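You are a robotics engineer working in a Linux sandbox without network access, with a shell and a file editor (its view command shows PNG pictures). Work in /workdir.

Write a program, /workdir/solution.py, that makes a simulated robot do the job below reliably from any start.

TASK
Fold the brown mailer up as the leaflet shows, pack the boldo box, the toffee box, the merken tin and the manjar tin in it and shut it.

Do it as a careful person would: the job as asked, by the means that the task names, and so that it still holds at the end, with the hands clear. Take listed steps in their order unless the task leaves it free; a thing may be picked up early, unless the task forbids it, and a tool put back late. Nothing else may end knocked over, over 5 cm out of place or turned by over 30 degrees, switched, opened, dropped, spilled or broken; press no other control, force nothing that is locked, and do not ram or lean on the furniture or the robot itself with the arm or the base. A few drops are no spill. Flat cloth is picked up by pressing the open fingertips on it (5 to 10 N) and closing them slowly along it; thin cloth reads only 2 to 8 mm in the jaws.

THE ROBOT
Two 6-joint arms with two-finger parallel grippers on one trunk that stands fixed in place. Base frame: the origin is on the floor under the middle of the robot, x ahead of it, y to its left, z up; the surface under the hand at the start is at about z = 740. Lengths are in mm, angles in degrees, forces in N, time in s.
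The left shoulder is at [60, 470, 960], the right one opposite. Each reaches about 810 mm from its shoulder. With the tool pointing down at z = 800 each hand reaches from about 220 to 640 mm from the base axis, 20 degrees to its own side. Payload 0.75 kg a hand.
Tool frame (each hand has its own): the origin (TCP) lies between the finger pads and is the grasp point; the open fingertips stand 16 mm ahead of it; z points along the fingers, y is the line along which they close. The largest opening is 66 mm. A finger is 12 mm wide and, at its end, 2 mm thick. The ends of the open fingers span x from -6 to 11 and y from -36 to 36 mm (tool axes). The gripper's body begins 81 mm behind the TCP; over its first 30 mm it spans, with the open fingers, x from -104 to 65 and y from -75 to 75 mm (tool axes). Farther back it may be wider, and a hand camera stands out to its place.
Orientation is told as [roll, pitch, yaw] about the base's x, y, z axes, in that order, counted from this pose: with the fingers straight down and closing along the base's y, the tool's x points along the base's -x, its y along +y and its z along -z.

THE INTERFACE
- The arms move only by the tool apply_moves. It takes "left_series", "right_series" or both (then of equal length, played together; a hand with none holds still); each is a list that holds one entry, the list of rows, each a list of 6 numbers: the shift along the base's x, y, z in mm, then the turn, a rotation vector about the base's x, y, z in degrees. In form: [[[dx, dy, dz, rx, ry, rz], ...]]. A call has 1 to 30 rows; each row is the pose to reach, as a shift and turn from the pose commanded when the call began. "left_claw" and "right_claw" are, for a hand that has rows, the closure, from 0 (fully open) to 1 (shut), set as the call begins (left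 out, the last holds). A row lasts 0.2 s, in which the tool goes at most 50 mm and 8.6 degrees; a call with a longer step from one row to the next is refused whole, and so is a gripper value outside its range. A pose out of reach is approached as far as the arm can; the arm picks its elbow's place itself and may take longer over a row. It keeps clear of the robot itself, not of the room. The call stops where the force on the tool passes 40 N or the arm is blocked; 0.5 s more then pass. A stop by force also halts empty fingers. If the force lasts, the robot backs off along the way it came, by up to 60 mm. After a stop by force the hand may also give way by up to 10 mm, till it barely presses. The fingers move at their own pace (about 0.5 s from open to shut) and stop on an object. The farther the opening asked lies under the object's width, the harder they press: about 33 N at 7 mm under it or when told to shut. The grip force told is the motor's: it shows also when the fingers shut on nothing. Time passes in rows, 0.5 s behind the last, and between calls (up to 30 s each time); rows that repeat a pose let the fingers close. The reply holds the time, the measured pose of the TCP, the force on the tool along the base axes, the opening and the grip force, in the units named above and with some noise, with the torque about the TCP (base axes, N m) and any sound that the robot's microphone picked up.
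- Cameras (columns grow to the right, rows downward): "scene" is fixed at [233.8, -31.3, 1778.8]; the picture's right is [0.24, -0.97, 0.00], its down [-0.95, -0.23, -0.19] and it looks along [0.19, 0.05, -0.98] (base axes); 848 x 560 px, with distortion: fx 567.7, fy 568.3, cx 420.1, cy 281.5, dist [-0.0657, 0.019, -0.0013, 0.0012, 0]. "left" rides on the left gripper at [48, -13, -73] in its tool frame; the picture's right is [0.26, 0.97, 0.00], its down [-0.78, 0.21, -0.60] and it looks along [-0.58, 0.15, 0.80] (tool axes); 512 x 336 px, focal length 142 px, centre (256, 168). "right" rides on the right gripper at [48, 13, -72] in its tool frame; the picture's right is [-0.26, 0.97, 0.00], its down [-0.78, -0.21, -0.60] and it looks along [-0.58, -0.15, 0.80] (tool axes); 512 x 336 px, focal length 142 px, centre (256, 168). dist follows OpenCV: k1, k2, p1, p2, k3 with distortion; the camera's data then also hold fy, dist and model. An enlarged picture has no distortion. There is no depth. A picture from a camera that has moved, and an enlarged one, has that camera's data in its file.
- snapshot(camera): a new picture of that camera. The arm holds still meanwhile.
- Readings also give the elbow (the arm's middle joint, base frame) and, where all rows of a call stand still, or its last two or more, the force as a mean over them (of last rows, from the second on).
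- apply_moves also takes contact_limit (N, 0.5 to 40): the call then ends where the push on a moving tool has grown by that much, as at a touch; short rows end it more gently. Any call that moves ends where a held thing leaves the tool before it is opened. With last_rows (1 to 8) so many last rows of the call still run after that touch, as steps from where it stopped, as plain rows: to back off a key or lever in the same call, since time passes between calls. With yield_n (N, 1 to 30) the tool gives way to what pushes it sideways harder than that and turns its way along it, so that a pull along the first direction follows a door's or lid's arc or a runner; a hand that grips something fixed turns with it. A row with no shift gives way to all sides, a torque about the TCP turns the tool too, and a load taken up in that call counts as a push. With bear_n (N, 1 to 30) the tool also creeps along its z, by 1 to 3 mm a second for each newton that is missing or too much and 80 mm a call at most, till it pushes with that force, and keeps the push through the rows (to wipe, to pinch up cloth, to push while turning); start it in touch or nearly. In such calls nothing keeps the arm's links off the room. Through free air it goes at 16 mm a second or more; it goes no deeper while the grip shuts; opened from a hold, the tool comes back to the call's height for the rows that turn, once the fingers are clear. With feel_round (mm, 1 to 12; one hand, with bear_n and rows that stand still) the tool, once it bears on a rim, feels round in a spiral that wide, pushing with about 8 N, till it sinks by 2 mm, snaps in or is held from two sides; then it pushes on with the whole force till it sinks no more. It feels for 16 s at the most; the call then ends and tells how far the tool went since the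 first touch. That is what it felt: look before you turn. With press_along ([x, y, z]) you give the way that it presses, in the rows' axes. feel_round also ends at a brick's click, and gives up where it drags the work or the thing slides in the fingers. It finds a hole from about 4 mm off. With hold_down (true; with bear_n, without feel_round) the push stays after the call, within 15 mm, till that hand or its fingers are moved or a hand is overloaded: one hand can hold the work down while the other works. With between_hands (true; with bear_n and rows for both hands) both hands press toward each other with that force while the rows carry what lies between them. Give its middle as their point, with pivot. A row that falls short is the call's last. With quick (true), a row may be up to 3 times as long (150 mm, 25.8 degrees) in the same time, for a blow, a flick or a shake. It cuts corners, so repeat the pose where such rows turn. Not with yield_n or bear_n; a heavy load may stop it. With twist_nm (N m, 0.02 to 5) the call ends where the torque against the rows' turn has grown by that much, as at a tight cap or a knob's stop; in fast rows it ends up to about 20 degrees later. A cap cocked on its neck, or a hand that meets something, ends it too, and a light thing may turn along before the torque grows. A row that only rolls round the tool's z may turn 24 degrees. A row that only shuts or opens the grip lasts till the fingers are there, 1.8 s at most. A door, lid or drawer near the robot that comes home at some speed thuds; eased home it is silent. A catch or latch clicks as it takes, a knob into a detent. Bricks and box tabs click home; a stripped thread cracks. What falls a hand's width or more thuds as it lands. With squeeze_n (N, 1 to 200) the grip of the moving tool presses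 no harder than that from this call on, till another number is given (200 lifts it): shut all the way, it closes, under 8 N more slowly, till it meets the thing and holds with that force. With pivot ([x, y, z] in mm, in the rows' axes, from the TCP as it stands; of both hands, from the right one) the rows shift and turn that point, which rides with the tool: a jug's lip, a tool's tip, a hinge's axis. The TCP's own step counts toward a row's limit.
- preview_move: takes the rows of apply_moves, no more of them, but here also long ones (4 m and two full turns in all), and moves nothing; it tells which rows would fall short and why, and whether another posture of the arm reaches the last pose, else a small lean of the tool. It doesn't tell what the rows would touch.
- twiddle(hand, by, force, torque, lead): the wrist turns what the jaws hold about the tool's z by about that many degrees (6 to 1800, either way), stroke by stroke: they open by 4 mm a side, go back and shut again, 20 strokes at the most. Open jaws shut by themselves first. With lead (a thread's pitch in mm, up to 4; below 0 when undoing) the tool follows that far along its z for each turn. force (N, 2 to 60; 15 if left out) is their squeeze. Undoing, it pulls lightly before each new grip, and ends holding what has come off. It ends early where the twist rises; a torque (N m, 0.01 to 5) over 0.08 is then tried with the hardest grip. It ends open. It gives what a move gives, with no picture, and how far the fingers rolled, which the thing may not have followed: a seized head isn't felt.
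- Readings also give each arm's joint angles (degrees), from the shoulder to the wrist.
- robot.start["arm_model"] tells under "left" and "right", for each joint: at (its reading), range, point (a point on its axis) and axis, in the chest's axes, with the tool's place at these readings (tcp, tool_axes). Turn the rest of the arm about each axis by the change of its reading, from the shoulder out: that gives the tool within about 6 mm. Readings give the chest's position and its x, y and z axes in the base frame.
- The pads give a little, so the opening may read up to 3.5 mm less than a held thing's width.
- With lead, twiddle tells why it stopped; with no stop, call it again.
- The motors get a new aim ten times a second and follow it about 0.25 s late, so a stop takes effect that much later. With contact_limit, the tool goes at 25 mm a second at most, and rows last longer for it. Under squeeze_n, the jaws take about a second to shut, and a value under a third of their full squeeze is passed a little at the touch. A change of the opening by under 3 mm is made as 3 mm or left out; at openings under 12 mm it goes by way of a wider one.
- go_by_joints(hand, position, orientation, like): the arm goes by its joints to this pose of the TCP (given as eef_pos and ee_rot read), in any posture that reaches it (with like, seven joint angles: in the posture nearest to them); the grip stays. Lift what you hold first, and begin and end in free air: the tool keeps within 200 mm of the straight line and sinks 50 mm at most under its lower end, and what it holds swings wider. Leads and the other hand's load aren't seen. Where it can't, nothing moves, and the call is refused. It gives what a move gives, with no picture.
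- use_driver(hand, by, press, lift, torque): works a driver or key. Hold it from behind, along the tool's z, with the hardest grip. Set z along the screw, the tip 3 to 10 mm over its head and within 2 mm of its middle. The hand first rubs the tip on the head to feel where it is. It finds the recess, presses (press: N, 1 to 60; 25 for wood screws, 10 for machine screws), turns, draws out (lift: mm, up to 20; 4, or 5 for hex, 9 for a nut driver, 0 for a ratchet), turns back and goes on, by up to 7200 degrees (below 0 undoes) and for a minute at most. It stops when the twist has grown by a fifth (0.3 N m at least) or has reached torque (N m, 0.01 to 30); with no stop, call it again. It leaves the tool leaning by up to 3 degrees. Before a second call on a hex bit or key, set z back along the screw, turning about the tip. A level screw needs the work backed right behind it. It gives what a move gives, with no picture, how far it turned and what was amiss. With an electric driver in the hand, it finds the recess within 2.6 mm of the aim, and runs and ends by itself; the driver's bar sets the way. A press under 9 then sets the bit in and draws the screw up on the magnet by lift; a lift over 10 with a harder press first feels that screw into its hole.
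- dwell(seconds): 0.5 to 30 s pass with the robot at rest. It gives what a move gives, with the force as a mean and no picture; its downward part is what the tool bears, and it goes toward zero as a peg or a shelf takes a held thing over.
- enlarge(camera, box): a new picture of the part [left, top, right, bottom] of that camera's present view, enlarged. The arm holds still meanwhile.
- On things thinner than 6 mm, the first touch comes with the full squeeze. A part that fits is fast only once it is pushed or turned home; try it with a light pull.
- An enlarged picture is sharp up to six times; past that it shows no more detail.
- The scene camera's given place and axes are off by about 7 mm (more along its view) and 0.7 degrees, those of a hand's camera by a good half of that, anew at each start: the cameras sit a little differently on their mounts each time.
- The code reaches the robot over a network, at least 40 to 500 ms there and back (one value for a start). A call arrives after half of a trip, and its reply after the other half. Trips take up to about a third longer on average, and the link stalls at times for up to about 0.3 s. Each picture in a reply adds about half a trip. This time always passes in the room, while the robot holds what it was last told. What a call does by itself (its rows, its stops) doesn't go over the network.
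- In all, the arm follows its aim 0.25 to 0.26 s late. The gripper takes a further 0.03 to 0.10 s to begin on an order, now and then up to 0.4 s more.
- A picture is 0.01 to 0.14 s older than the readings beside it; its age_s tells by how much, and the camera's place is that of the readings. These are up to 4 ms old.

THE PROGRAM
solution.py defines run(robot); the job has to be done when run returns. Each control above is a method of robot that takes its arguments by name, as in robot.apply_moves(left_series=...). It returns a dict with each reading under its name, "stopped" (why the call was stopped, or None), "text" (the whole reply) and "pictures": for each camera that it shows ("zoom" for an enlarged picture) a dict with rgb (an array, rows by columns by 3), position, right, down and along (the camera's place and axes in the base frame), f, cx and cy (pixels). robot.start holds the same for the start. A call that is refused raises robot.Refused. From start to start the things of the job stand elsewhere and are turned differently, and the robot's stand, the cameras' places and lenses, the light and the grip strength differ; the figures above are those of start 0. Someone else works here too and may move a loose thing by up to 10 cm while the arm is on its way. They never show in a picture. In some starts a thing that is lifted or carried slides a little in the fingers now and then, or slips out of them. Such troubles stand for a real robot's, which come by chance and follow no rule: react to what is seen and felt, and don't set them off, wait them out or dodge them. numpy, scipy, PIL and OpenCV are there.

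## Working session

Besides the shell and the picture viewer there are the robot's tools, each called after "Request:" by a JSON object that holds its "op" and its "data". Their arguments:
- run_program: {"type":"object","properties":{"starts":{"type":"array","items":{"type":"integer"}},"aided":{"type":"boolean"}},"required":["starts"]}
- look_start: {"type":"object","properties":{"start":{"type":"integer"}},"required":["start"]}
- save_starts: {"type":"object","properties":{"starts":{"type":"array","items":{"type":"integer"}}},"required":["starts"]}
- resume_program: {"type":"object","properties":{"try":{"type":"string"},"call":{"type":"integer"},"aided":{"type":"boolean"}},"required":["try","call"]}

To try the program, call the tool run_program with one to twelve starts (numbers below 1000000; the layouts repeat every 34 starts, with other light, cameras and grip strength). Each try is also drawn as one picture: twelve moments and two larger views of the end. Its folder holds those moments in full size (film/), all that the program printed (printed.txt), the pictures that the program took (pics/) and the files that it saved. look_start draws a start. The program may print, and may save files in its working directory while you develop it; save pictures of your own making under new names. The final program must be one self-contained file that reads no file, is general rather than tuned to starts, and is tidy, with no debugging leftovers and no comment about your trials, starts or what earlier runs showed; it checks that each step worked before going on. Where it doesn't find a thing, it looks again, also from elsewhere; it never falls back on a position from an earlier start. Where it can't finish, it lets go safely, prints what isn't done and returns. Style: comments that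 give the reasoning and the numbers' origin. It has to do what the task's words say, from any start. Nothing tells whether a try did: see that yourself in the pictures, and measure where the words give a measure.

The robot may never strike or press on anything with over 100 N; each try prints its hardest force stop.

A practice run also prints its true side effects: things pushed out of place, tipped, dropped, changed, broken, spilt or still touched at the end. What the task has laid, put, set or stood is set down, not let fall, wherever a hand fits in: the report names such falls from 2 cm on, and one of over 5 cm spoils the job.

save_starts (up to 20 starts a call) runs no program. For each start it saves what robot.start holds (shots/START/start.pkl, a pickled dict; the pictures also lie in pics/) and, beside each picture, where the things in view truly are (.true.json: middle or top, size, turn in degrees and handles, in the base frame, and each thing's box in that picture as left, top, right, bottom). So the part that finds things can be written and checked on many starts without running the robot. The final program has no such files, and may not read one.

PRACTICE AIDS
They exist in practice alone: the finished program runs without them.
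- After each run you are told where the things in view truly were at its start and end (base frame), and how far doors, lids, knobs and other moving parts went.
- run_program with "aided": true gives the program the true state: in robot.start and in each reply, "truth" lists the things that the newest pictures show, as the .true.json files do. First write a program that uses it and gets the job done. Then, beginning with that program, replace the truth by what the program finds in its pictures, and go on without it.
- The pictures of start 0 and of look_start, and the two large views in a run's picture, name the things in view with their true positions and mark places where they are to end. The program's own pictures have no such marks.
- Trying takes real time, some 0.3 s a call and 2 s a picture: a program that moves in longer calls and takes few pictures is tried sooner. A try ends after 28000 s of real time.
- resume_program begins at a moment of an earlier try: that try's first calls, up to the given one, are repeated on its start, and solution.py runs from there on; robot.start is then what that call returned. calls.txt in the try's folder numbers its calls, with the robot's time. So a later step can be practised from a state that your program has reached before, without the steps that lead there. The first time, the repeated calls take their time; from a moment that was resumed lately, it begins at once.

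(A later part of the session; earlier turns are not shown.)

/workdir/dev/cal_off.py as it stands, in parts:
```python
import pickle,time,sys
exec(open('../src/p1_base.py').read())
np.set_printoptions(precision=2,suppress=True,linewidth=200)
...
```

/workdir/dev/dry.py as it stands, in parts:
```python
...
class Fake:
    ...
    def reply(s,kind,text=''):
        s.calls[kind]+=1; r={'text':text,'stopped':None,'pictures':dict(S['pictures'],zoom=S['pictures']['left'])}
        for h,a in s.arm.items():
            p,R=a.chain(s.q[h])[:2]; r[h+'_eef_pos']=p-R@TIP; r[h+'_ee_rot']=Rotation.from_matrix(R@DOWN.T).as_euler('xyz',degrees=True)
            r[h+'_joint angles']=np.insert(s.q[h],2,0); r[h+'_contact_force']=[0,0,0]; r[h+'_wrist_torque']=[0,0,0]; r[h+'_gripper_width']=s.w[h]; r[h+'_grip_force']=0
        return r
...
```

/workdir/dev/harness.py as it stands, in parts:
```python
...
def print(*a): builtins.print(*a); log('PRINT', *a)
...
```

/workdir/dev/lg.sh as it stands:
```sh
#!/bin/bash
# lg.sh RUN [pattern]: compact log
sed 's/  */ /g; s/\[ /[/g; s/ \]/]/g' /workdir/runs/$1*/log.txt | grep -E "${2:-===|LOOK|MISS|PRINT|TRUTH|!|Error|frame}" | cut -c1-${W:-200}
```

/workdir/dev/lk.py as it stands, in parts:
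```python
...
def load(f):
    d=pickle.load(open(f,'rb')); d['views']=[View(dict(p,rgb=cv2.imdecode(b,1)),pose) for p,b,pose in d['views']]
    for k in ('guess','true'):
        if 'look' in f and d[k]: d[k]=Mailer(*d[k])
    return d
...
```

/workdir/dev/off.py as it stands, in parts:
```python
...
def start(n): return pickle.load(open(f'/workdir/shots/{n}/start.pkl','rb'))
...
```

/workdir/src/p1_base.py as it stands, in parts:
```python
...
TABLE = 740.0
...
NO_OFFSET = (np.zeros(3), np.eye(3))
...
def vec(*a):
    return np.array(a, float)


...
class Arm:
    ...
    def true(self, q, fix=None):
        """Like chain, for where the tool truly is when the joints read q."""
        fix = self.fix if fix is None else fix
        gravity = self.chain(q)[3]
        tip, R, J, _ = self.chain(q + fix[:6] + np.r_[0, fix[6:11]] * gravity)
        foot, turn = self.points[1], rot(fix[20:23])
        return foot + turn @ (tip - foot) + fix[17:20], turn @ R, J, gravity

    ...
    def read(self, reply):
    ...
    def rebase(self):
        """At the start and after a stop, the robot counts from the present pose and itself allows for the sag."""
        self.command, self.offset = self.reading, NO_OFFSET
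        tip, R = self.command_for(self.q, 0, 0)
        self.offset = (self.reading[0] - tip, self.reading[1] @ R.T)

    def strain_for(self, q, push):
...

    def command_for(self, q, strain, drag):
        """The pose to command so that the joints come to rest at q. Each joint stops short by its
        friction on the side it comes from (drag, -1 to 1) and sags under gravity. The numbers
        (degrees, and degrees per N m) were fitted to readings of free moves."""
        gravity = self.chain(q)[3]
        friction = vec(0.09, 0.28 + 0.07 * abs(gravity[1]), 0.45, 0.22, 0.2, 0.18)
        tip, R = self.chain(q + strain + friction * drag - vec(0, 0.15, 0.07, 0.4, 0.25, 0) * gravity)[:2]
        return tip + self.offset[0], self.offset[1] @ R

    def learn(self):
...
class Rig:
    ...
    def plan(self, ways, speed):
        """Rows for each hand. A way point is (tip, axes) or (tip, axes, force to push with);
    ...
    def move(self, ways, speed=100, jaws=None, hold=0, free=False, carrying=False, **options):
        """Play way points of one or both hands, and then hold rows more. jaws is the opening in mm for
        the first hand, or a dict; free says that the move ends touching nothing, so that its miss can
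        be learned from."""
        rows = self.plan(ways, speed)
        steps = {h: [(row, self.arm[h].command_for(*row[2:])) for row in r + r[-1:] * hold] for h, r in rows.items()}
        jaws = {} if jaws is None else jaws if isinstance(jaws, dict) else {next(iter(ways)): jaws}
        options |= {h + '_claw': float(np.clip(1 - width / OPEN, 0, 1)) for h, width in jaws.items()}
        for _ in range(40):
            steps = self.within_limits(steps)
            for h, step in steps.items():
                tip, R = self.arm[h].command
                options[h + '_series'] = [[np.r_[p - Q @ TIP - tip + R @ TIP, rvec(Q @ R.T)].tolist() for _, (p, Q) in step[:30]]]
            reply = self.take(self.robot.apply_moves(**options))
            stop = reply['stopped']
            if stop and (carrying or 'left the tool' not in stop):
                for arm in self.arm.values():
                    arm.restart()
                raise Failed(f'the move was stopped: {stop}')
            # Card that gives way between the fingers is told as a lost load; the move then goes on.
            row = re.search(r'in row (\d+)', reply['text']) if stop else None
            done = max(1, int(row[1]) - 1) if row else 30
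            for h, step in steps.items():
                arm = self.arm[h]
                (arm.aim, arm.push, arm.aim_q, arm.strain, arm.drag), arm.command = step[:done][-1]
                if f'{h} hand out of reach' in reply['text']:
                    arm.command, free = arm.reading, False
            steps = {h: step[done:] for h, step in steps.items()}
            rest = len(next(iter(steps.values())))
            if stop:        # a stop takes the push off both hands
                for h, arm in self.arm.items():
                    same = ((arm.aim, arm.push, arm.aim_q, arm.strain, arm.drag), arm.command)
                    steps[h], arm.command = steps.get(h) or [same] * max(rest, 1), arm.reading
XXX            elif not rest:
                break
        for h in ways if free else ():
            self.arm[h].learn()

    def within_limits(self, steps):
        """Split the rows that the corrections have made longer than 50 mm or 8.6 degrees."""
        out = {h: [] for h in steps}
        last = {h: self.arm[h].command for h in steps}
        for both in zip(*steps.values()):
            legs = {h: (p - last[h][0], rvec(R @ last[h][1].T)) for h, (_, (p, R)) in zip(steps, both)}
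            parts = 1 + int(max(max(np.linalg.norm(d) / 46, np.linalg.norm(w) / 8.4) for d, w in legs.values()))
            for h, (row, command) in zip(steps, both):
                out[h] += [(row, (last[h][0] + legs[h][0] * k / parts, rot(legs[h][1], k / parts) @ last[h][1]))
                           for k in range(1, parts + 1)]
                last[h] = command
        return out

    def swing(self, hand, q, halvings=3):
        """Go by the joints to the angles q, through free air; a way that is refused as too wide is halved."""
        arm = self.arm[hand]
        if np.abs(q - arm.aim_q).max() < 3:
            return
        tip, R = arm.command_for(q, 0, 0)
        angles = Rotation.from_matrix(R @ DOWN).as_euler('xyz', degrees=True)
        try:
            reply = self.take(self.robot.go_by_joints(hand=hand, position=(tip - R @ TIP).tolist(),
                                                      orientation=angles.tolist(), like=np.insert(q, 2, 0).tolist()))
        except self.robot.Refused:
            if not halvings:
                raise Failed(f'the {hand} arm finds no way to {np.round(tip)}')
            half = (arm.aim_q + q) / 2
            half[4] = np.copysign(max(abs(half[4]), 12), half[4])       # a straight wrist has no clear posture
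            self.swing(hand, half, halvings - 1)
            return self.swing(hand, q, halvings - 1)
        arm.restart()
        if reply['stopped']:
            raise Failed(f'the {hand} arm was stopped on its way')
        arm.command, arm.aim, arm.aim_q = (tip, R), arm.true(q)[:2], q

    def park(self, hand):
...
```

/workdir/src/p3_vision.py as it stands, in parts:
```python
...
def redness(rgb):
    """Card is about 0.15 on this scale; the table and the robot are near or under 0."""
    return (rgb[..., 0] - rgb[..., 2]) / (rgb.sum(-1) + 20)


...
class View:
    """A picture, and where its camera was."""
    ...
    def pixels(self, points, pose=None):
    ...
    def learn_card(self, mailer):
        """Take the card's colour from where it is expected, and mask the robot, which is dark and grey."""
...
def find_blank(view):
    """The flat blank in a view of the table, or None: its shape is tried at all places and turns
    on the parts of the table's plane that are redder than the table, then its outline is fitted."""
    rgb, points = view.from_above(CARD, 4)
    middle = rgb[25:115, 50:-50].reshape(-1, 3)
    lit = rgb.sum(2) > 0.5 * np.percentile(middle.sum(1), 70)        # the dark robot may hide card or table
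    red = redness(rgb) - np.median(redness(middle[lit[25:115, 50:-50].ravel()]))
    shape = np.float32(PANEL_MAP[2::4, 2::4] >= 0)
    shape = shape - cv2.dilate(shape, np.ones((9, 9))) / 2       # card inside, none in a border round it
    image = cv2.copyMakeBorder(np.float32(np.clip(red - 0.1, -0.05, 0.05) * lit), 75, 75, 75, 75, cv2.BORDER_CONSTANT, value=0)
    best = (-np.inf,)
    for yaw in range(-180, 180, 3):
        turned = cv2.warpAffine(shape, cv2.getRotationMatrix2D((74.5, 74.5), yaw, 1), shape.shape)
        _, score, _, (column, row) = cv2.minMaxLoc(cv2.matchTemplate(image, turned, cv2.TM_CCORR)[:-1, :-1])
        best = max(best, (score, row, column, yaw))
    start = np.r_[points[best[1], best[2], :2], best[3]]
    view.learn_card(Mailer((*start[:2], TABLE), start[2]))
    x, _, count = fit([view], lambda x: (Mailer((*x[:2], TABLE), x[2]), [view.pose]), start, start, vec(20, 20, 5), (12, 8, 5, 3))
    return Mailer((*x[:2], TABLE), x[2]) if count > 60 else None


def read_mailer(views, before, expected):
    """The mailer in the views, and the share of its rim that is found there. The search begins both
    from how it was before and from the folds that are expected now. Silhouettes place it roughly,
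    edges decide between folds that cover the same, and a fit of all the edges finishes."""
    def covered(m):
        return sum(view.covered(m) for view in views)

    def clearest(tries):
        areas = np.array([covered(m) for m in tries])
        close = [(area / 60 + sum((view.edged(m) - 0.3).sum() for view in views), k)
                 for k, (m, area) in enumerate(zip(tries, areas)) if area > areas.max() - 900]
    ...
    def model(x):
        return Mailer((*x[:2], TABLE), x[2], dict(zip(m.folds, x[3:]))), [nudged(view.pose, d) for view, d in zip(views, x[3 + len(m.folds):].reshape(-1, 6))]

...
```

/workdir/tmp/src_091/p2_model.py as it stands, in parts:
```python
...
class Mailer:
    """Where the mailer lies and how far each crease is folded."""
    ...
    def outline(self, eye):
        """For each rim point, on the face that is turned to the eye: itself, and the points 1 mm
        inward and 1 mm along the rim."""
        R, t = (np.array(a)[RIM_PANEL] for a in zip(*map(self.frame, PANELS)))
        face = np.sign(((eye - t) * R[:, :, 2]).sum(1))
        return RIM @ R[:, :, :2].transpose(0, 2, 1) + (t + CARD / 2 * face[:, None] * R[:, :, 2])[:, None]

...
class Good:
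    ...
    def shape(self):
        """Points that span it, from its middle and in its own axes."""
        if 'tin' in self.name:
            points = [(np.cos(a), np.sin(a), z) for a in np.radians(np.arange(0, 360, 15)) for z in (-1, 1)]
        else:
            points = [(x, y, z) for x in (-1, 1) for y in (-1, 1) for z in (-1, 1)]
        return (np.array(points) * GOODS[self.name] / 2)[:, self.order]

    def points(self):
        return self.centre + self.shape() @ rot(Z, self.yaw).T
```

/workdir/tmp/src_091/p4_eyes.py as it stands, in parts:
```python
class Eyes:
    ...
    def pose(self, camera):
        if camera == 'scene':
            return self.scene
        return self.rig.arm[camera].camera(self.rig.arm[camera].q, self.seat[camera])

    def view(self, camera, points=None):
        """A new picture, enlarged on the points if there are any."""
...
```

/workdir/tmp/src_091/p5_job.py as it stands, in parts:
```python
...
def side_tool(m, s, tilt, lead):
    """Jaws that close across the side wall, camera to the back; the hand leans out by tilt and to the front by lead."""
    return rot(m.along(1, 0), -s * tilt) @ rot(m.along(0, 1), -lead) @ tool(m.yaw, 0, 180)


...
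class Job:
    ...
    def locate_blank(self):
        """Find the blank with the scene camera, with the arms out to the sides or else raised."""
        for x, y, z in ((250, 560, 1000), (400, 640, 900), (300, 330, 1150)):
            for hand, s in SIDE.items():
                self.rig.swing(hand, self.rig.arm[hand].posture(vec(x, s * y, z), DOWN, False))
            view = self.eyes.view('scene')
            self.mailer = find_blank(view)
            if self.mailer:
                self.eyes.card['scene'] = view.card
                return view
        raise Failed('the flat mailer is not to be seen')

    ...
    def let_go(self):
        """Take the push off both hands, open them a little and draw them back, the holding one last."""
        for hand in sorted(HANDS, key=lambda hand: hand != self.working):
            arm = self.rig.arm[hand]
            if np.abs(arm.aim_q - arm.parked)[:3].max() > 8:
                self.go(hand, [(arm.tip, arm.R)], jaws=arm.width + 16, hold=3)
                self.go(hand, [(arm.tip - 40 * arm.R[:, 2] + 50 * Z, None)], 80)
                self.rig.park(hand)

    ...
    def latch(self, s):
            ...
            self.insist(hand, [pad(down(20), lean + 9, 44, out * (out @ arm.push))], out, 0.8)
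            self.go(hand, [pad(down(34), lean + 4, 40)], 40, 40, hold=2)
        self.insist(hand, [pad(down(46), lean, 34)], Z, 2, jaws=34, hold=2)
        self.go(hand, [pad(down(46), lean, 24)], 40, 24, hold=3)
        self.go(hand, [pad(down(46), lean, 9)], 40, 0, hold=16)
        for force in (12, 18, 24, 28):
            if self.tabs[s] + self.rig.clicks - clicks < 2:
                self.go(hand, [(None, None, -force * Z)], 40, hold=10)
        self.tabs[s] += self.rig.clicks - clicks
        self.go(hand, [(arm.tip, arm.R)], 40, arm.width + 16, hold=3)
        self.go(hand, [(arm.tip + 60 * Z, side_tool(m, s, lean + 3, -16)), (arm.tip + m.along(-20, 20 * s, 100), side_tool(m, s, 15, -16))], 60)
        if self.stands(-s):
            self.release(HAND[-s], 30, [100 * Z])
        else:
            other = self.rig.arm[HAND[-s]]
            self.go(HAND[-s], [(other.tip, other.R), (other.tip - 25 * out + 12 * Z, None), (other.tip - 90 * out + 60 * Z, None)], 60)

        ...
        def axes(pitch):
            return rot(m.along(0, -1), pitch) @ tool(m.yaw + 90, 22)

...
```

```bash
cd /workdir; grep -h "left the tool" -A1 runs/09*/log.txt | grep -v "^--" | cut -c1-150 | paste - - | sed 's/the held thing left the tool; the commanded pose is now the measured one//' | head -40; cat runs/091_start23/printed.txt | head -30
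```

```text
   ![479] stopped in row 3 (left hand): 	[481] latch:1428 l [-33.2  91.1  19.9] e [ 1.7 -1.7  5.8] F [ 2 -4 -8] w24 | tilt 1 [390.2  -2. ] -0.3 f=90 b=82 Lfear=89 Lbear=89 Lout=89 Ltop=79 Lin
   ![512] stopped in row 4 (left hand): 	[514] latch:1435 l [-34.2  91.8  19.4] e [ 0.8 -1.   5.4] F [ 1 -2 -2] w24 | tilt 0 [390.   -2.5] -0.9 f=88 b=85 Lfear=89 Lbear=89 Lout=89 Ltop=95 Lin
   ![54] stopped in row 5 (left hand): 	[54] put_aside:1083 l [ 40.9 384.7  44.8] e [0. 0. 0.] F [2 0 0] w0 
PRINT toffee box: the move was stopped: stopped in row 5 (left hand): 	[55] put_aside:1083 l [ 41.3 385.1  45.3] e [0.5 0.3 0.5] F [ 3 -1 -7] w66 
   ![100] stopped in row 5 (right hand): 	[100] put_aside:1083 r [ 170.4 -333.5   53.7] e [0. 0. 0.] F [-1 -1 -1] w0 
PRINT merken tin: the move was stopped: stopped in row 5 (right hand): 	[101] put_aside:1083 r [ 171.8 -333.3   54.5] e [1.5 0.1 0.8] F [ 5  2 -6] w66 
   ![590] stopped in row 4 (right hand): 	[592] latch:1435 r [-34.5 -90.5  21.5] e [0.5 2.3 7.4] F [ 7  8 -7] w24 | tilt 0 [389.1  -1. ] -0.4 f=88 b=87 Lfear=89 Lbear=90 Lout=90 Ltop=82 Lin=98
toffee box: the move was stopped: stopped in row 5 (left hand): the held thing left the tool; the commanded pose is now the measured one
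merken tin: the move was stopped: stopped in row 5 (right hand): the held thing left the tool; the commanded pose is now the measured one
moving the mailer: the move was stopped: stopped in row 1 (left hand): the force on the tool passed its limit at 42 N (the readings are from after the stop); the commanded pose is now the measured one; looking again
Not done: the left wall, and all after it (folding the left inner wall did not work in 4 tries).
```

```bash
cd /workdir; python3 - <<'E'
def sub(f,a,b):
    s=open(f).read(); assert s.count(a)==1,(f,a,s.count(a)); open(f,'w').write(s.replace(a,b))
def between(f,a,b,new):
    s=open(f).read(); i=s.index(a); j=s.index(b,i); open(f,'w').write(s[:i]+new+s[j:])
f='src/p1_base.py'
between(f,"        rows = self.plan(ways, speed)\n","        jaws = {} if jaws","        rows = {h: r + r[-1:] * hold for h, r in self.plan(ways, speed).items()}\n")
sub(f,"            steps = self.within_limits(steps)\n","            steps = self.commands(rows)\n")
between(f,"                if f'{h} hand out of reach'","        for h in ways if free","""                if f'{h} hand out of reach' in reply['text']:
                    free = False
                    arm.rebase()
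            rows = {h: [row for row, _ in step[done:]] for h, step in steps.items()}
            rest = len(next(iter(rows.values())))
            if stop:        # a stop takes the push off both hands
                for h, arm in self.arm.items():
                    rows[h] = rows.get(h) or [(arm.aim, arm.push, arm.aim_q, arm.strain, arm.drag)] * max(rest, 1)
                    arm.rebase()
            elif not rest:
                break
""")
sub(f,'''    def within_limits(self, steps):
        """Split the rows that the corrections have made longer than 50 mm or 8.6 degrees."""
''','''    def commands(self, rows):
        """Each row with its command. Rows that the corrections make longer than 50 mm or 8.6 degrees are split."""
        steps = {h: [(row, self.arm[h].command_for(*row[2:])) for row in r] for h, r in rows.items()}
''')
sub(f,"        tip, R = arm.command_for(q, 0, 0)\n        angles","        tip, R = arm.command_for(q, 0, 0, NO_OFFSET)\n        angles")
sub(f,"        arm.command, arm.aim, arm.aim_q = (tip, R), arm.true(q)[:2], q\n","        arm.command, arm.offset, arm.aim, arm.aim_q = (tip, R), NO_OFFSET, arm.true(q)[:2], q\n")
sub(f,"    def command_for(self, q, strain, drag):","    def command_for(self, q, strain, drag, offset=None):")
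sub(f,"        return tip + self.offset[0], self.offset[1] @ R\n","        shift, turn = offset or self.offset\n        return tip + shift, turn @ R\n")
sub(f,'''        self.command, self.offset = self.reading, NO_OFFSET
        tip, R = self.command_for(self.q, 0, 0)
        self.offset = (self.reading[0] - tip, self.reading[1] @ R.T)
''','''        tip, R = self.command_for(self.q, 0, 0, NO_OFFSET)
        self.command, self.offset = self.reading, (self.reading[0] - tip, self.reading[1] @ R.T)
''')
f='src/p5_job.py'
sub(f,"        self.tabs[s] += self.rig.clicks - clicks\n","")
sub(f,"side_tool(m, s, 15, -16))], 60)\n","side_tool(m, s, 15, -16))], 60)\n        self.tabs[s] += self.rig.clicks - clicks\n")
sub(f,"            if np.abs(arm.aim_q - arm.parked)[:3].max() > 8:\n","            if np.abs(arm.aim_q - arm.parked)[:3].max() > 8 and arm.tip[2] < TABLE + 250 and abs(arm.tip[1]) < 520:\n")
E
sed -n '/    def move(self, ways/,/    def swing/p' src/p1_base.py; cd dev; cat > t7.py <<'E'
exec(open('off.py').read()); import json,time,os
from PIL import Image
for n in range(36):
    v=View(start(n)['pictures']['scene']); m=find_blank(v); T={t['name']:t for t in json.load(open(f'/workdir/shots/{n}/pics/000_scene.true.json'))['things']}
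    t=T.get('brown mailer'); print(n, m and t and (m.origin[:2]-t['centre'][:2], round(m.yaw-t['yaw']-90)), end=' | ')
for f in sorted(glob.glob('../runs/09[01]*/pics/003_scene.png')):
    pic=json.load(open(f[:-4]+'.json')); pic['rgb']=np.array(Image.open(f).convert('RGB')); m=find_blank(View(pic)); print(f, m and (m.origin,m.yaw))
E
timeout 300 python3 t7.py
```

```text
    def move(self, ways, speed=100, jaws=None, hold=0, free=False, carrying=False, **options):
        """Play way points of one or both hands, and then hold rows more. jaws is the opening in mm for
        the first hand, or a dict; free says that the move ends touching nothing, so that its miss can
        be learned from."""
        rows = {h: r + r[-1:] * hold for h, r in self.plan(ways, speed).items()}
        jaws = {} if jaws is None else jaws if isinstance(jaws, dict) else {next(iter(ways)): jaws}
        options |= {h + '_claw': float(np.clip(1 - width / OPEN, 0, 1)) for h, width in jaws.items()}
        for _ in range(40):
            steps = self.commands(rows)
            for h, step in steps.items():
                tip, R = self.arm[h].command
                options[h + '_series'] = [[np.r_[p - Q @ TIP - tip + R @ TIP, rvec(Q @ R.T)].tolist() for _, (p, Q) in step[:30]]]
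            reply = self.take(self.robot.apply_moves(**options))
            stop = reply['stopped']
            if stop and (carrying or 'left the tool' not in stop):
                for arm in self.arm.values():
                    arm.restart()
                raise Failed(f'the move was stopped: {stop}')
            # Card that gives way between the fingers is told as a lost load; the move then goes on.
            row = re.search(r'in row (\d+)', reply['text']) if stop else None
            done = max(1, int(row[1]) - 1) if row else 30
            for h, step in steps.items():
                arm = self.arm[h]
                (arm.aim, arm.push, arm.aim_q, arm.strain, arm.drag), arm.command = step[:done][-1]
                if f'{h} hand out of reach' in reply['text']:
                    free = False
                    arm.rebase()
            rows = {h: [row for row, _ in step[done:]] for h, step in steps.items()}
            rest = len(next(iter(rows.values())))
            if stop:        # a stop takes the push off both hands
                for h, arm in self.arm.items():
                    rows[h] = rows.get(h) or [(arm.aim, arm.push, arm.aim_q, arm.strain, arm.drag)] * max(rest, 1)
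                    arm.rebase()
            elif not rest:
                break
        for h in ways if free else ():
            self.arm[h].learn()

    def commands(self, rows):
        """Each row with its command. Rows that the corrections make longer than 50 mm or 8.6 degrees are split."""
        steps = {h: [(row, self.arm[h].command_for(*row[2:])) for row in r] for h, r in rows.items()}
        out = {h: [] for h in steps}
        last = {h: self.arm[h].command for h in steps}
        for both in zip(*steps.values()):
            legs = {h: (p - last[h][0], rvec(R @ last[h][1].T)) for h, (_, (p, R)) in zip(steps, both)}
            parts = 1 + int(max(max(np.linalg.norm(d) / 46, np.linalg.norm(w) / 8.4) for d, w in legs.values()))
            for h, (row, command) in zip(steps, both):
                out[h] += [(row, (last[h][0] + legs[h][0] * k / parts, rot(legs[h][1], k / parts) @ last[h][1]))
                           for k in range(1, parts + 1)]
                last[h] = command
        return out

    def swing(self, hand, q, halvings=3):
0 (array([-0.6,  1.8]), 0) | 1 (array([16.5,  2.4]), 0) | 2 (array([-3.5, -8.4]), 0) | 3 (array([ 0.8, -6.4]), 0) | 4 (array([10.7, -5.2]), 0) | 5 (array([ 1.2, -6.8]), 0) | 6 (array([ 6.1, -5.5]), -1) | 7 (array([11.9,  6.8]), 0) | 8 None | 9 (array([10.1, -0.1]), 0) | 10 (array([ 2.5, 10.9]), 0) | 11 (array([5.6, 5. ]), 0) | 12 (array([-2.7, -1.5]), 1) | 13 (array([14.8, -6.1]), 1) | 14 (array([ 3.3, -9.5]), -1) | 15 (array([  6.1, -12. ]), 1) | 16 (array([ 6.6, -3.1]), 0) | 17 (array([  1.4, -11. ]), 1) | 18 (array([15.2, -7.5]), 1) | 19 (array([1. , 1.5]), 0) | 20 (array([ -3.1, -20.8]), 0) | 21 (array([ 3.5, 12.8]), 1) | 22 (array([-11.6, -10.3]), 0) | 23 (array([-5.1,  4. ]), -1) | 24 (array([ 6.9, -2.4]), 1) |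 25 (array([  2. , -16.9]), 0) | 26 (array([-11.9,   8. ]), 0) | 27 (array([ -8.3, -10.3]), -1) | 28 (array([1. , 2.4]), 0) | 29 (array([-0.1, -5.5]), 0) | 30 (array([  3.3, -15.4]), 1) | 31 (array([ 5.4, -5.9]), 0) | 32 (array([-9.5, -9.9]), 1) | 33 (array([-15.7,  -5.8]), 0) | 34 (array([6. , 1.4]), 0) | 35 (array([-0.8,  1.1]), 1) | ../runs/090_start0/pics/003_scene.png (array([345.6,  40.9, 740. ]), np.float64(-35.46658135285701))
../runs/090_start14/pics/003_scene.png (array([336.9,   6.7, 740. ]), np.float64(-14.632338217053872))
../runs/090_start20/pics/003_scene.png (array([309.3, -18.8, 740. ]), np.float64(0.385982739766197))
../runs/090_start23/pics/003_scene.png (array([353. ,  -7.6, 740. ]), np.float64(-7.075300654097035))
../runs/091_start0/pics/003_scene.png (array([345.6,  40.9, 740. ]), np.float64(-35.46658135285701))
../runs/091_start14/pics/003_scene.png (array([336.9,   6.7, 740. ]), np.float64(-14.639726711255811))
../runs/091_start20/pics/003_scene.png (array([309.3, -18.7, 740. ]), np.float64(0.36357751129483173))
../runs/091_start23/pics/003_scene.png (array([353. ,  -7.6, 740. ]), np.float64(-7.066249499817051))
../runs/091_start5/pics/003_scene.png (array([283. , 127.6, 740. ]), np.float64(-17.94189120119328))
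../runs/091_start8/pics/003_scene.png None
```

```bash
cd /workdir; cat dev/l2.sh; W=200 dev/l2.sh 091_start20 'the tuck' 'end' | head -60
```

```text
#!/bin/bash
# l2.sh RUN from to [regex]
W=${W:-170} /workdir/dev/lg.sh $1 '.' | sed -n "/=== .*$2/,/=== .*$3/p" | sed 's/[LR][fb]ear=[0-9]* *//g; s/array//g' | grep -E "${4:-.}"
=== the tuck: call 774, t 0, real 1160
[777] hold_tuck:1459 l [60.5 114.2 196.7] e [-0.2 0.7 1.5] F [-13 10 -2] w36 
[778] hold_tuck:1460 l [60.3 35.4 183.3] e [0.5 0.4 -0.5] F [-19 15 -3] w36 
[779] hold_tuck:1461 l [61.2 35.4 183.4] e [1.4 0.4 -0.3] F [-19 15 -3] w36 
[780] hold_tuck:1461 l [59.3 34.9 183.] e [-0.5 -0.1 -0.8] F [23 -20 2] w36 
[781] hold_tuck:1461 l [59.1 34.9 184.1] e [-0.7 -0.1 0.3] F [0 0 -5] w36 
[782] hold_tuck:1462 l [61.2 35.2 184.6] e [1.4 0.2 0.8] F [-18 15 0] w2 
[783] hold_tuck:1463 l [61.2 35.4 184.5] e [1.4 0.4 0.7] F [-8 7 7] w2 
[785] bend_tuck:1472 l [44.6 32.9 165.9] e [-0.4 -2.1 -0.8] F [-5 6 12] w2 | tilt 0 [411.8 -2.8] 0.2 f=90 b=89 lid=2 tuck=101 Lout=90 Ltop=83 Lin=96 Lwing=85 Rout=9
[788] bend_tuck:1474 l [-31.4 38.1 143.6] e [3.1 3.1 5.] F [0 -2 5] w2 | tilt 0 [404.2 2.2] 1.5 f=90 b=91 lid=38 tuck=57 Lout=90 Ltop=83 Lin=96 Lwing=87 Rout=90 Rto
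[791] bend_tuck:1476 l [-7.9 34.7 160.6] e [-0.1 -0.3 -0.7] F [-2 1 1] w2 | tilt 0 [406.7 -1.5] 0.8 f=90 b=91 lid=25 tuck=52 Lout=90 Ltop=83 Lin=96 Lwing=85 Rout=90
[792] release:1139 l [-6.5 34.7 161.4] e [1.3 -0.3 0.1] F [0 -1 -2] w2 
[793] release:1140 l [-5.3 33. 163.3] e [1.2 -1.7 1.9] F [-4 10 4] w36 
[794] release:1141 l [-55.5 178.5 174.1] e [1.3 -0.4 -0.2] F [3 -8 -8] w36 
[799] LOOK true tilt 0 [406.8 -1.4] 0.8 f=89 b=91 lid=21 tuck=53 Lout=90 Ltop=83 Lin=96 Lwing=85 Rout=90 Rtop=95 Rin=85 Rwing=84
[799] LOOK seen [407.6 -0.9] 1.0 f=92 b=92 lid=20 tuck=55 Lout=91 Ltop=84 Lin=93 Lwing=86 Rout=90 Rtop=77 Rin=98 Rwing=84 (share 0.93, 1.0 s)
 MISS [0.9 0.5] 0.2 f+3 Lfear+8 Lbear+3 Lin-3 Rfear-5 Rbear-4 Rtop-18 Rin+12
 USING TRUTH
=== shutting the lid: call 799, t 0, real 1204
[802] shut:1506 r [15.3 6.5 182.9] e [-0.4 -1.5 -0.6] F [-15 -14 -3] w52 
[803] shut:1507 r [15.7 9.4 182.7] e [-0.1 1.4 -0.9] F [-16 -15 -4] w52 
[804] shut:1507 r [17.1 8.4 182.4] e [1.3 0.5 -1.2] F [19 20 1] w52 
[805] shut:1507 r [16.3 8.3 184.3] e [0.5 0.3 0.8] F [18 19 0] w52 
[807] shut:1508 r [-17.2 4.5 136.2] e [10.3 -3.4 10.1] F [12 10 5] w52 | tilt 0 [406.6 -1.4] 1.0 f=90 b=91 lid=32 tuck=83 Lout=90 Ltop=83 Lin=96 Lwing=86 Rout=90 Rt
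[809] shut:1511 l [81.1 29.4 48.6] e [0.2 -0.6 0.6] F [-15 10 4] w0 
[810] shut:1512 l [80.7 30.1 46.1] e [-0.2 0.1 -1.9] F [14 -8 -2] w0 
[811] shut:1512 l [81.4 29.6 49.6] e [0.5 -0.4 1.6] F [3 -3 -7] w0 
[812] shut:1512 l [81.2 31.2 47.5] e [0.3 1.2 -0.5] F [18 -12 -6] w0 
[814] shut:1513 l [67.6 29.4 48.1] e [-1.3 -0.6 0.1] F [10 -6 -6] w0 | tilt 0 [406.5 -1.7] 0.9 f=90 b=91 lid=35 tuck=79 Lout=90 Ltop=83 Lin=96 Lwing=87 Rout=90 Rtop
[816] shut:1516 r [-16. 4.8 115.4] e [5.5 -3.1 3.8] F [-12 -10 5] w51 l [64.8 28.8 48.7] e [-4. -1.3 0.7] F [-5 5 4] w0 | tilt 0 [407.2 -1.6] 1.0 f=90 b=91 lid=43 tuck=92 Lout=90 Lto
[818] shut:1516 r [-5.2 5.4 103.1] e [8.1 -2.5 3.2] F [-3 -1 7] w52 l [65.7 28.1 49.] e [-3.2 -1.9 1.] F [-10 9 2] w0 | tilt 0 [408.3 -1.8] 1.7 f=90 b=91 lid=45 tuck=120 Lout=90 Ltop
[820] shut:1516 r [-10.8 3.2 89.8] e [8.9 -4.6 3.8] F [8 13 0] w52 l [65.2 26.8 49.5] e [-3.7 -3.2 1.5] F [4 -2 3] w0 | tilt 0 [408.1 -2.2] 1.9 f=90 b=91 lid=53 tuck=121 Lout=90 Ltop
[822] shut:1516 r [-15.2 1.6 80.2] e [11.6 -6.3 4.] F [7 12 -2] w52 l [63.7 27.7 46.1] e [-5.2 -2.4 -1.9] F [4 1 3] w0 | tilt 0 [407.1 -2.9] 2.7 f=90 b=91 lid=60 tuck=122 Lout=90 Lto
[824] shut:1517 r [-20.8 0.5 80.2] e [11.8 -7.3 4.6] F [-8 -12 9] w66 l [69.2 29.8 47.7] e [0.3 -0.2 -0.3] F [4 -2 -8] w0 | tilt 0 [405.9 -2.9] 3.5 f=90 b=91 lid=61 tuck=103 Lout=90 
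[826] shut:1518 l [89.1 130.9 159.1] e [0.2 0.9 1.1] F [18 -10 -3] w0 | tilt 0 [405.8 -2.8] 3.4 f=90 b=91 lid=61 tuck=103 Lout=89 Ltop=83 Lin=96 Lwing=88 Rout=90 Rt
[829] shut:1520 r [-20.1 1.2 87.7] e [23.1 -6.5 20.] F [-3 -8 27] w66 | tilt 0 [405.7 -2.8] 3.5 f=87 b=91 lid=61 tuck=100 Lout=89 Ltop=83 Lin=96 Lwing=88 Rout=90 Rt
[832] shut:1522 r [-42.1 -112.1 178.6] e [1. -0. 0.9] F [12 10 -2] w66 | tilt 0 [394.4 -2.5] 5.6 f=91 b=91 lid=54 tuck=58 Lout=90 Ltop=83 Lin=96 Lwing=88 Rout=90 Rt
[838] LOOK true tilt 0 [394.4 -2.5] 5.6 f=91 b=91 lid=54 tuck=58 Lout=90 Ltop=83 Lin=96 Lwing=88 Rout=90 Rtop=95 Rin=85 Rwing=88
[838] LOOK seen [394.5 -1.8] 5.7 f=91 b=93 lid=52 tuck=58 Lout=90 Ltop=82 Lin=96 Lwing=86 Rout=90 Rtop=97 Rin=85 Rwing=85 (share 0.74, 1.2 s)
 MISS [0.2 0.8] 0.1 Rwing-3
[841] shift:1176 r [-55.6 -67.8 72.7] e [-0.4 -2.3 1.7] F [2 2 6] w24 
[842] shift:1177 r [-57.1 -58.6 30.9] e [-1.4 1.3 -0.5] F [-10 -11 7] w23 
[843] shift:1178 r [-54.9 -58.4 30.4] e [0.7 1.6 -1.] F [9 12 -8] w0 
[844] shift:1179 r [-48.8 -53.9 30.7] e [0.2 -0.3 -0.7] F [-8 -10 3] w0 
[845] release:1139 r [-49.1 -53.2 31.] e [-0.2 0.3 -0.4] F [-8 -9 2] w0 
[846] release:1140 r [-48.3 -52.1 32.1] e [0.7 1.2 1.2] F [-10 -12 2] w24 
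[847] release:1141 r [-46.5 -64. 120.8] e [1. 0.9 -0.4] F [0 0 -8] w24 
[852] LOOK true tilt 0 [430.5 17.4] 14.4 f=91 b=91 lid=53 tuck=70 Lout=90 Ltop=84 Lin=96 Lwing=88 Rout=90 Rtop=95 Rin=85 Rwing=88
[852] LOOK seen [430.4 18.9] 14.6 f=94 b=92 lid=52 tuck=56 Lout=90 Ltop=81 Lin=96 Lwing=87 Rout=92 Rtop=97 Rin=85 Rwing=86 (share 0.84, 0.7 s)
 MISS [-0.1 1.5] 0.2 tuck-14
 USING TRUTH
[855] LOOK true tilt 0 [430.5 17.4] 14.4 f=91 b=91 lid=53 tuck=70 Lout=90 Ltop=84 Lin=96 Lwing=88 Rout=90 Rtop=95 Rin=85 Rwing=88
[855] LOOK seen [430.7 18.1] 14.5 f=91 b=93 lid=52 tuck=70 Lout=90 Ltop=82 Lin=95 Lwing=87 Rout=90 Rtop=96 Rin=85 Rwing=87 (share 0.87, 0.8 s)
 MISS [0.3 0.8] 0.1 
[858] shift:1176 r [-54.4 -65.4 74.4] e [0.8 0.4 3.4] F [2 1 6] w24 
[859] shift:1177 r [-57.2 -59.2 29.9] e [-1.4 0.5 -1.5] F [-2 0 5] w24 
[860] shift:1178 r [-55.3 -59.8 31.] e [0.5 0.3 -0.4] F [-6 -6 -3] w0 
[861] shift:1179 r [-93.8 -56.7 30.1] e [3.1 -0.3 -1.3] F [11 13 -6] w0 
[862] shift:1180 r [-97.2 -55.6 30.6] e [-0.5 -0. -0.8] F [11 13 -8] w0 
[863] shift:1180 r [-97.4 -55.3 31.2] e [-0.8 0.2 -0.2] F [10 11 -7] w0 
```

```bash
cd /workdir/dev; cat > fb.py <<'E'
exec(open('off.py').read()); import json,sys
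from PIL import Image
_fit=fit
def fit(views,model,x,*a):
    out=_fit(views,model,x,*a); print('start',x,'->',out, 'card',views[0].card,redness(views[0].card))
    v=views[0]; im=np.uint8(v.rgb[...,::-1]).copy(); im[v.free<.5]//=2
    for p in v.pixels(model(out[0])[0].outline(v.pose[0])[:,0]): cv2.circle(im,tuple(int(k) for k in p),0,(0,0,255),-1)
    cv2.imwrite('/workdir/tmp/v.png',cv2.resize(im[200:560,220:620],None,fx=2,fy=2)); return out
f=sys.argv[1]
pic=json.load(open(f[:-4]+'.json')); pic['rgb']=np.array(Image.open(f).convert('RGB'))
print(find_blank(View(pic)))
E
timeout 100 python3 fb.py ../runs/091_start8/pics/003_scene.png; ls ../runs/091_start20/pics | tail -50 | grep png | tr '\n' ' '
```

```text
start [280. 112. -18.] -> (array([277.2, 115.1, -19.2]), array([0.3, 0.5, 0.1]), 60) card [207.2 184.3 150.4] 0.10104521
None
898_zoom.png 910_zoom.png 911_zoom.png 912_zoom.png 913_zoom.png 914_zoom.png 915_zoom.png 930_zoom.png 931_zoom.png 932_zoom.png 933_zoom.png 934_zoom.png 935_zoom.png 950_zoom.png 951_zoom.png 952_zoom.png 953_zoom.png 954_zoom.png 955_zoom.png 969_zoom.png 970_zoom.png 971_zoom.png 972_zoom.png 973_zoom.png 974_zoom.png 
```

View /workdir/tmp/v.png

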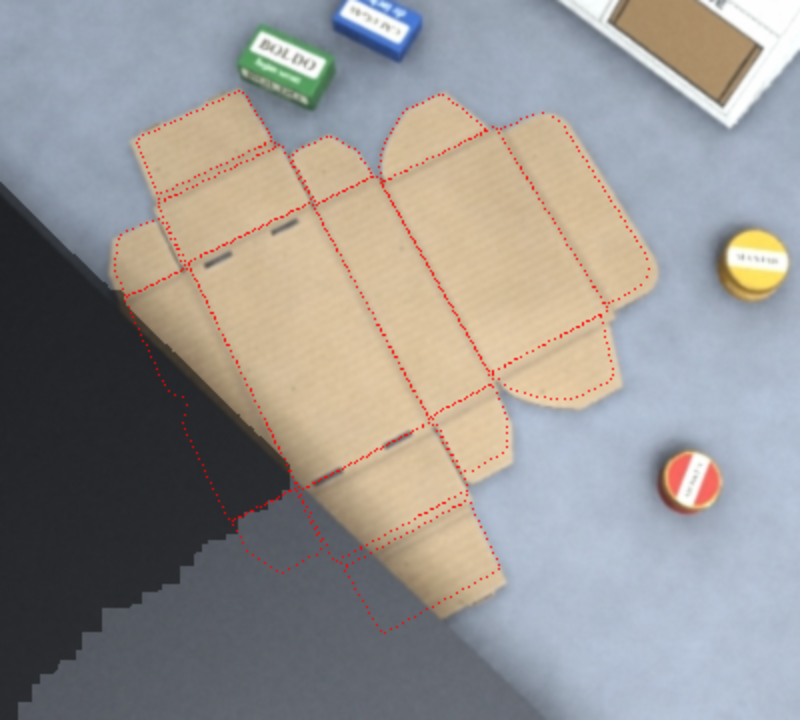

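```bash
cd /workdir; cat > dev/ed.py <<'E'
import os; os.chdir('/workdir')
def sub(f,a,b):
    f=[g for g in __import__('glob').glob(f'src/p{f}*.py')][0] if isinstance(f,int) else f
    s=open(f).read(); assert s.count(a)==1,(f,a,s.count(a)); open(f,'w').write(s.replace(a,b))
def between(f,a,b,new):
    f=[g for g in __import__('glob').glob(f'src/p{f}*.py')][0] if isinstance(f,int) else f
    s=open(f).read(); assert s.count(a)==1,(f,a,s.count(a)); i=s.index(a); j=s.index(b,i); open(f,'w').write(s[:i]+new+s[j:])
E
python3 - <<'E'
exec(open('/workdir/dev/ed.py').read())
between(3,"    start = np.r_[points[best[1], best[2], :2], best[3]]","\n\ndef read_mailer",'''    (place, axes), start = view.pose, np.r_[points[best[1], best[2], :2], best[3], 0]

    def model(x):       # the camera's distance is the least sure of its data
        return Mailer((*x[:2], TABLE), x[2]), [(place + x[3] * axes[:, 2], axes)]

    view.learn_card(model(start)[0])
    x, _, count = fit([view], model, start, start, vec(20, 20, 5, 20), (12, 12, 8, 5, 3))
    blank, (view.pose,) = model(x)
    return blank if count > 60 else None
''')
sub(5,"                self.eyes.card['scene'] = view.card\n","                self.eyes.scene, self.eyes.card['scene'] = view.pose, view.card\n")
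E
cd dev; timeout 100 python3 fb.py ../runs/091_start8/pics/003_scene.png; timeout 300 python3 t7.py | sed 's/array//g' | head -1; cat ../runs/091_start20/calls.txt | sed -n 800,808p | cut -c1-200;  ls ../runs/091_start20/pics | grep png | awk -F_ '$1>770 && $1<840' | tr '\n' ' '
```

```text
start [280. 112. -18.   0.] -> (array([277.6, 114.4, -19.3,  31.5]), array([0.2, 0.2, 0.1, 0.9]), 194) card [207.2 184.3 150.4] 0.10104521
<__main__.Mailer object at 0x7f500e3a7bd0>
0 (([-2.1,  0.7]), 0) | 1 (([19.1,  3.7]), 0) | 2 (([-3.7, -9.2]), 0) | 3 (([ 0.8, -6.2]), 0) | 4 (([10.9, -5. ]), 0) | 5 (([ 1.1, -7.3]), 0) | 6 (([ 5.6, -8.1]), -1) | 7 (([11.1,  9.5]), 0) | 8 (([17.7,  8.3]), 0) | 9 (([10.6, -1. ]), 0) | 10 (([3.2, 9.2]), 0) | 11 (([5.7, 4.5]), 0) | 12 (([-2.5, -1.5]), 1) | 13 (([15.7, -7.3]), 1) | 14 (([ 4. , -9.9]), -1) | 15 (([  6.5, -12. ]), 1) | 16 (([11.4, -1. ]), 0) | 17 (([  1.4, -11.2]), 1) | 18 (([12.6, -7.1]), 0) | 19 (([1.1, 1.4]), 0) | 20 (([ -4.6, -20.3]), 0) | 21 (([ 3.7, 12.6]), 1) | 22 (([-12.9, -12.4]), 0) | 23 (([-4.9,  3.8]), -1) | 24 (([ 7.7, -2.5]), 1) | 25 (([  1.9, -16.7]), 0) | 26 (([-11.9,   6.4]), 1) | 27 (([ -8.2, -10.8]), -1) | 28 (([1.2, 2.1]), 0) | 29 (([-0.4, -6.2]), 0) | 30 (([  2.5, -16.7]), 1) | 31 (([ 5.5, -8.2]), 0) | 32 (([-9.5, -9.9]), 0) | 33 (([-12.8,  -7.4]), 1) | 34 (([4.8, 0.6]), 0) | 35 (([-0.6,  1.1]), 1) | ../runs/090_start0/pics/003_scene.png (([344.9,  40.9, 740. ]), np.float64(-35.57444959145005))
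800 1668.7 s go_by_joints
801 1670.4 s go_by_joints
802 1672.4 s apply_moves
803 1673.3 s apply_moves
804 1674.2 s apply_moves
805 1675.2 s apply_moves
806 1678.1 s apply_moves
807 1678.3 s snapshot
808 1680.4 s go_by_joints
778_zoom.png 779_zoom.png 780_zoom.png 805_zoom.png 806_zoom.png 807_zoom.png 831_zoom.png 832_zoom.png 833_zoom.png 
```

```bash
cd /workdir; ls runs/091_start20/film; W=230 dev/l2.sh 091_start0 'the tuck' 'end' 'shut|LOOK' | head -40; cat dev/mont.py
```

```text
00_0s.png
01_244s.png
02_770s.png
03_1091s.png
04_1211s.png
05_1283s.png
06_1300s.png
07_1610s.png
08_1678s.png
09_1693s.png
10_1699s.png
11_1838s.png
[776] LOOK true tilt 0 [414.4 -3.4] 1.1 f=89 b=91 lid=25 tuck=51 Lout=90 Ltop=84 Lin=95 Lwing=87 Rout=90 Rtop=84 Rin=95 Rwing=86
[776] LOOK seen [413.8 -3.2] 1.0 f=92 b=92 lid=23 tuck=55 Lout=90 Ltop=87 Lin=96 Lwing=85 Rout=90 Rtop=84 Rin=97 Rwing=85 (share 0.95, 1.1 s)
=== shutting the lid: call 776, t 0, real 1158
[779] shut:1506 r [6.1 6.1 178.1] e [0.3 -1.9 -0.1] F [-12 -14 -2] w52 
[780] shut:1507 r [9. 8.2 179.1] e [3.3 0.2 1.] F [-4 -4 1] w52 
[781] shut:1507 r [4.1 7.2 176.2] e [-1.6 -0.8 -2.] F [17 18 -1] w52 
[782] shut:1507 r [6.4 9.8 179.4] e [0.6 1.8 1.3] F [9 9 -5] w52 
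[784] shut:1508 r [-29.3 6.9 122.3] e [0.7 -1.1 -0.1] F [3 4 6] w52 | tilt 0 [414.3 -3.2] 1.0 f=90 b=91 lid=46 tuck=71 Lout=90 Ltop=84 Lin=95 Lwing=88 Rout=90 Rtop=84 Rin=95 Rwing=88
[786] shut:1511 l [77.6 28.9 47.2] e [-3.3 -1.1 -0.8] F [-16 12 3] w0 
[787] shut:1512 l [83.3 30.7 47.9] e [2.4 0.8 -0.1] F [-19 12 4] w0 
[788] shut:1512 l [81.4 30.2 46.8] e [0.5 0.2 -1.2] F [18 -11 -7] w0 
[789] shut:1512 l [80.9 29.5 47.6] e [-0. -0.5 -0.4] F [22 -14 -7] w0 
[791] shut:1513 l [68.5 30.2 48.2] e [-0.4 0.2 0.2] F [20 -14 -7] w0 | tilt 0 [414.3 -3.3] 1.1 f=90 b=91 lid=46 tuck=72 Lout=90 Ltop=84 Lin=95 Lwing=88 Rout=90 Rtop=84 Rin=95 Rwing=88
[793] shut:1516 r [-22.7 6.6 111.] e [1.4 -1.4 2.] F [-13 -11 4] w52 l [65.3 30. 47.5] e [-3.6 -0. -0.5] F [6 -2 1] w0 | tilt 0 [415.4 -3.4] 1.1 f=90 b=91 lid=50 tuck=79 Lout=90 Ltop=84 Lin=95 Lwing=88 R
[795] shut:1516 r [-12.5 6.7 98.3] e [3.2 -1.2 0.7] F [-11 -8 4] w52 l [67. 30.3 48.3] e [-1.9 0.3 0.3] F [-9 8 1] w0 | tilt 0 [417.5 -1.5] 2.9 f=90 b=91 lid=54 tuck=108 Lout=90 Ltop=84 Lin=95 Lwing=88 R
[797] shut:1516 r [-17.8 3.7 83.3] e [3.7 -4.2 -0.3] F [8 14 -2] w52 l [67.6 32. 45.7] e [-1.3 2. -2.3] F [0 3 0] w0 | tilt 0 [419.4 -2.3] 5.2 f=90 b=91 lid=66 tuck=105 Lout=90 Ltop=84 Lin=95 Lwing=88 Rb
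[799] shut:1516 r [-22.3 1.8 72.8] e [6. -6.1 -0.8] F [7 13 -4] w52 l [66. 32.5 45.8] e [-3. 2.4 -2.2] F [-12 11 4] w0 | tilt 0 [418.7 -2.1] 6.8 f=90 b=91 lid=73 tuck=103 Lout=90 Ltop=84 Lin=95 Lwing=88 
[801] shut:1517 r [-29.7 3.1 74.] e [4.7 -4.8 -0.3] F [-7 -11 3] w66 l [69.4 31.3 48.9] e [0.4 1.3 0.9] F [3 -2 -8] w0 | tilt 0 [410.5 -0.1] 9.2 f=90 b=91 lid=72 tuck=102 Lout=90 Ltop=84 Lin=95 Lwing=88 
[803] shut:1518 l [90. 131.3 157.9] e [1. 1.3 -0.1] F [20 -8 -3] w0 | tilt 0 [410.3 0.] 9.1 f=90 b=91 lid=72 tuck=102 Lout=90 Ltop=84 Lin=95 Lwing=89 Rout=90 Rtop=84 Rin=95 Rwing=88
[806] shut:1520 r [-40.2 3. 65.3] e [4.4 -4.9 -0.7] F [-4 -6 15] w66 | tilt 0 [403. -0.7] 8.5 f=89 b=91 lid=91 tuck=88 Lout=90 Ltop=84 Lin=95 Lwing=89 Rout=89 Rtop=84 Rin=95 Rwing=89
[809] shut:1522 r [-47.8 -112.2 177.1] e [-3.2 -0.2 1.] F [13 10 -1] w66 | tilt 0 [403.1 -0.7] 8.4 f=89 b=91 lid=91 tuck=88 Lout=90 Ltop=84 Lin=95 Lwing=89 Rout=90 Rtop=85 Rin=95 Rwing=89
[815] LOOK true tilt 0 [403. -0.7] 8.5 f=89 b=91 lid=91 tuck=88 Lout=90 Ltop=84 Lin=95 Lwing=89 Rout=90 Rtop=84 Rin=95 Rwing=89
[815] LOOK seen [402.3 0.1] 8.5 f=91 b=92 lid=89 tuck=88 Lout=91 Ltop=85 Lin=96 Lwing=85 Rout=90 Rtop=85 Rin=97 Rwing=85 (share 0.99, 1.6 s)
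"""montage of a run's pictures: mont.py rundir pattern cols width [first last]"""
import sys,glob,cv2,numpy as np,os
d,pat,cols,w=sys.argv[1],sys.argv[2],int(sys.argv[3]),int(sys.argv[4])
fs=sorted(f for p in pat.split(',') for f in glob.glob(f'{d}/{p}.png'))
if len(sys.argv)>5: fs=fs[int(sys.argv[5]):int(sys.argv[6]) if len(sys.argv)>6 else None]
h=w*2//3; ims=[]
for f in fs:
    im=cv2.imread(f); k=min(w/im.shape[1],h/im.shape[0]); im=cv2.resize(im,None,fx=k,fy=k,interpolation=cv2.INTER_AREA if k<1 else cv2.INTER_CUBIC)
    im=(255*(im/255.)**0.8).astype(np.uint8)
    o=np.zeros((h,w,3),np.uint8); o[:im.shape[0],:im.shape[1]]=im[:h,:w]
    cv2.putText(o,os.path.basename(f)[:-4],(3,14),0,0.5,(0,255,255),1); ims.append(o)
while len(ims)%cols: ims.append(ims[0]*0)
cv2.imwrite('/workdir/tmp/v.png',np.vstack([np.hstack(ims[i:i+cols]) for i in range(0,len(ims),cols)]))
```

View /workdir/runs/091_start20/pics/832_zoom.png

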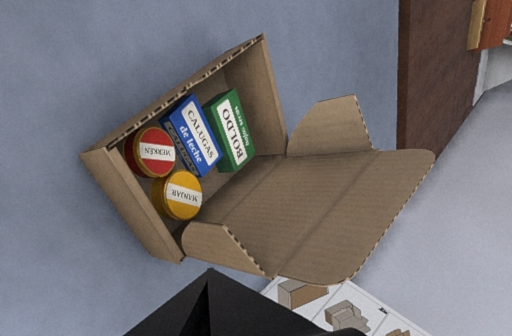

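```bash
cd /workdir; ls runs/091_start20/pics | grep png | awk -F_ '$1>840 && $1<900' | tr '\n' ' '; python3 - <<'E'
import pickle,cv2,numpy as np,glob
d='/workdir/runs/091_start20/'
ims=[]
for f in ('look_0799.pkl','look_0838.pkl'):
    r=pickle.load(open(d+f,'rb'))
    row=[]
    for p,png,pose in r['views']:
        im=cv2.imdecode(png,1); k=min(620/im.shape[1],460/im.shape[0]); im=cv2.resize(im,None,fx=k,fy=k); o=np.zeros((460,620,3),np.uint8); o[:im.shape[0],:im.shape[1]]=im[:460,:620]; row.append(o)
    ims.append(np.hstack(row))
cv2.imwrite('/workdir/tmp/v.png',np.vstack(ims))
E
ls runs/091_start20/*.pkl | tail -12
```

```text
845_scene.png 848_scene.png 851_scene.png 857_zoom.png 858_zoom.png 859_zoom.png 867_scene.png 874_scene.png 876_scene.png 878_scene.png 880_scene.png 882_scene.png 884_scene.png 886_scene.png 889_scene.png 892_scene.png 896_zoom.png 897_zoom.png 898_zoom.png runs/091_start20/look_0774.pkl
runs/091_start20/look_0799.pkl
runs/091_start20/look_0838.pkl
runs/091_start20/look_0852.pkl
runs/091_start20/look_0855.pkl
runs/091_start20/look_0872.pkl
runs/091_start20/look_0875.pkl
runs/091_start20/look_0892.pkl
runs/091_start20/look_0895.pkl
runs/091_start20/look_0910.pkl
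runs/091_start20/look_0913.pkl
runs/091_start20/marks.pkl
```

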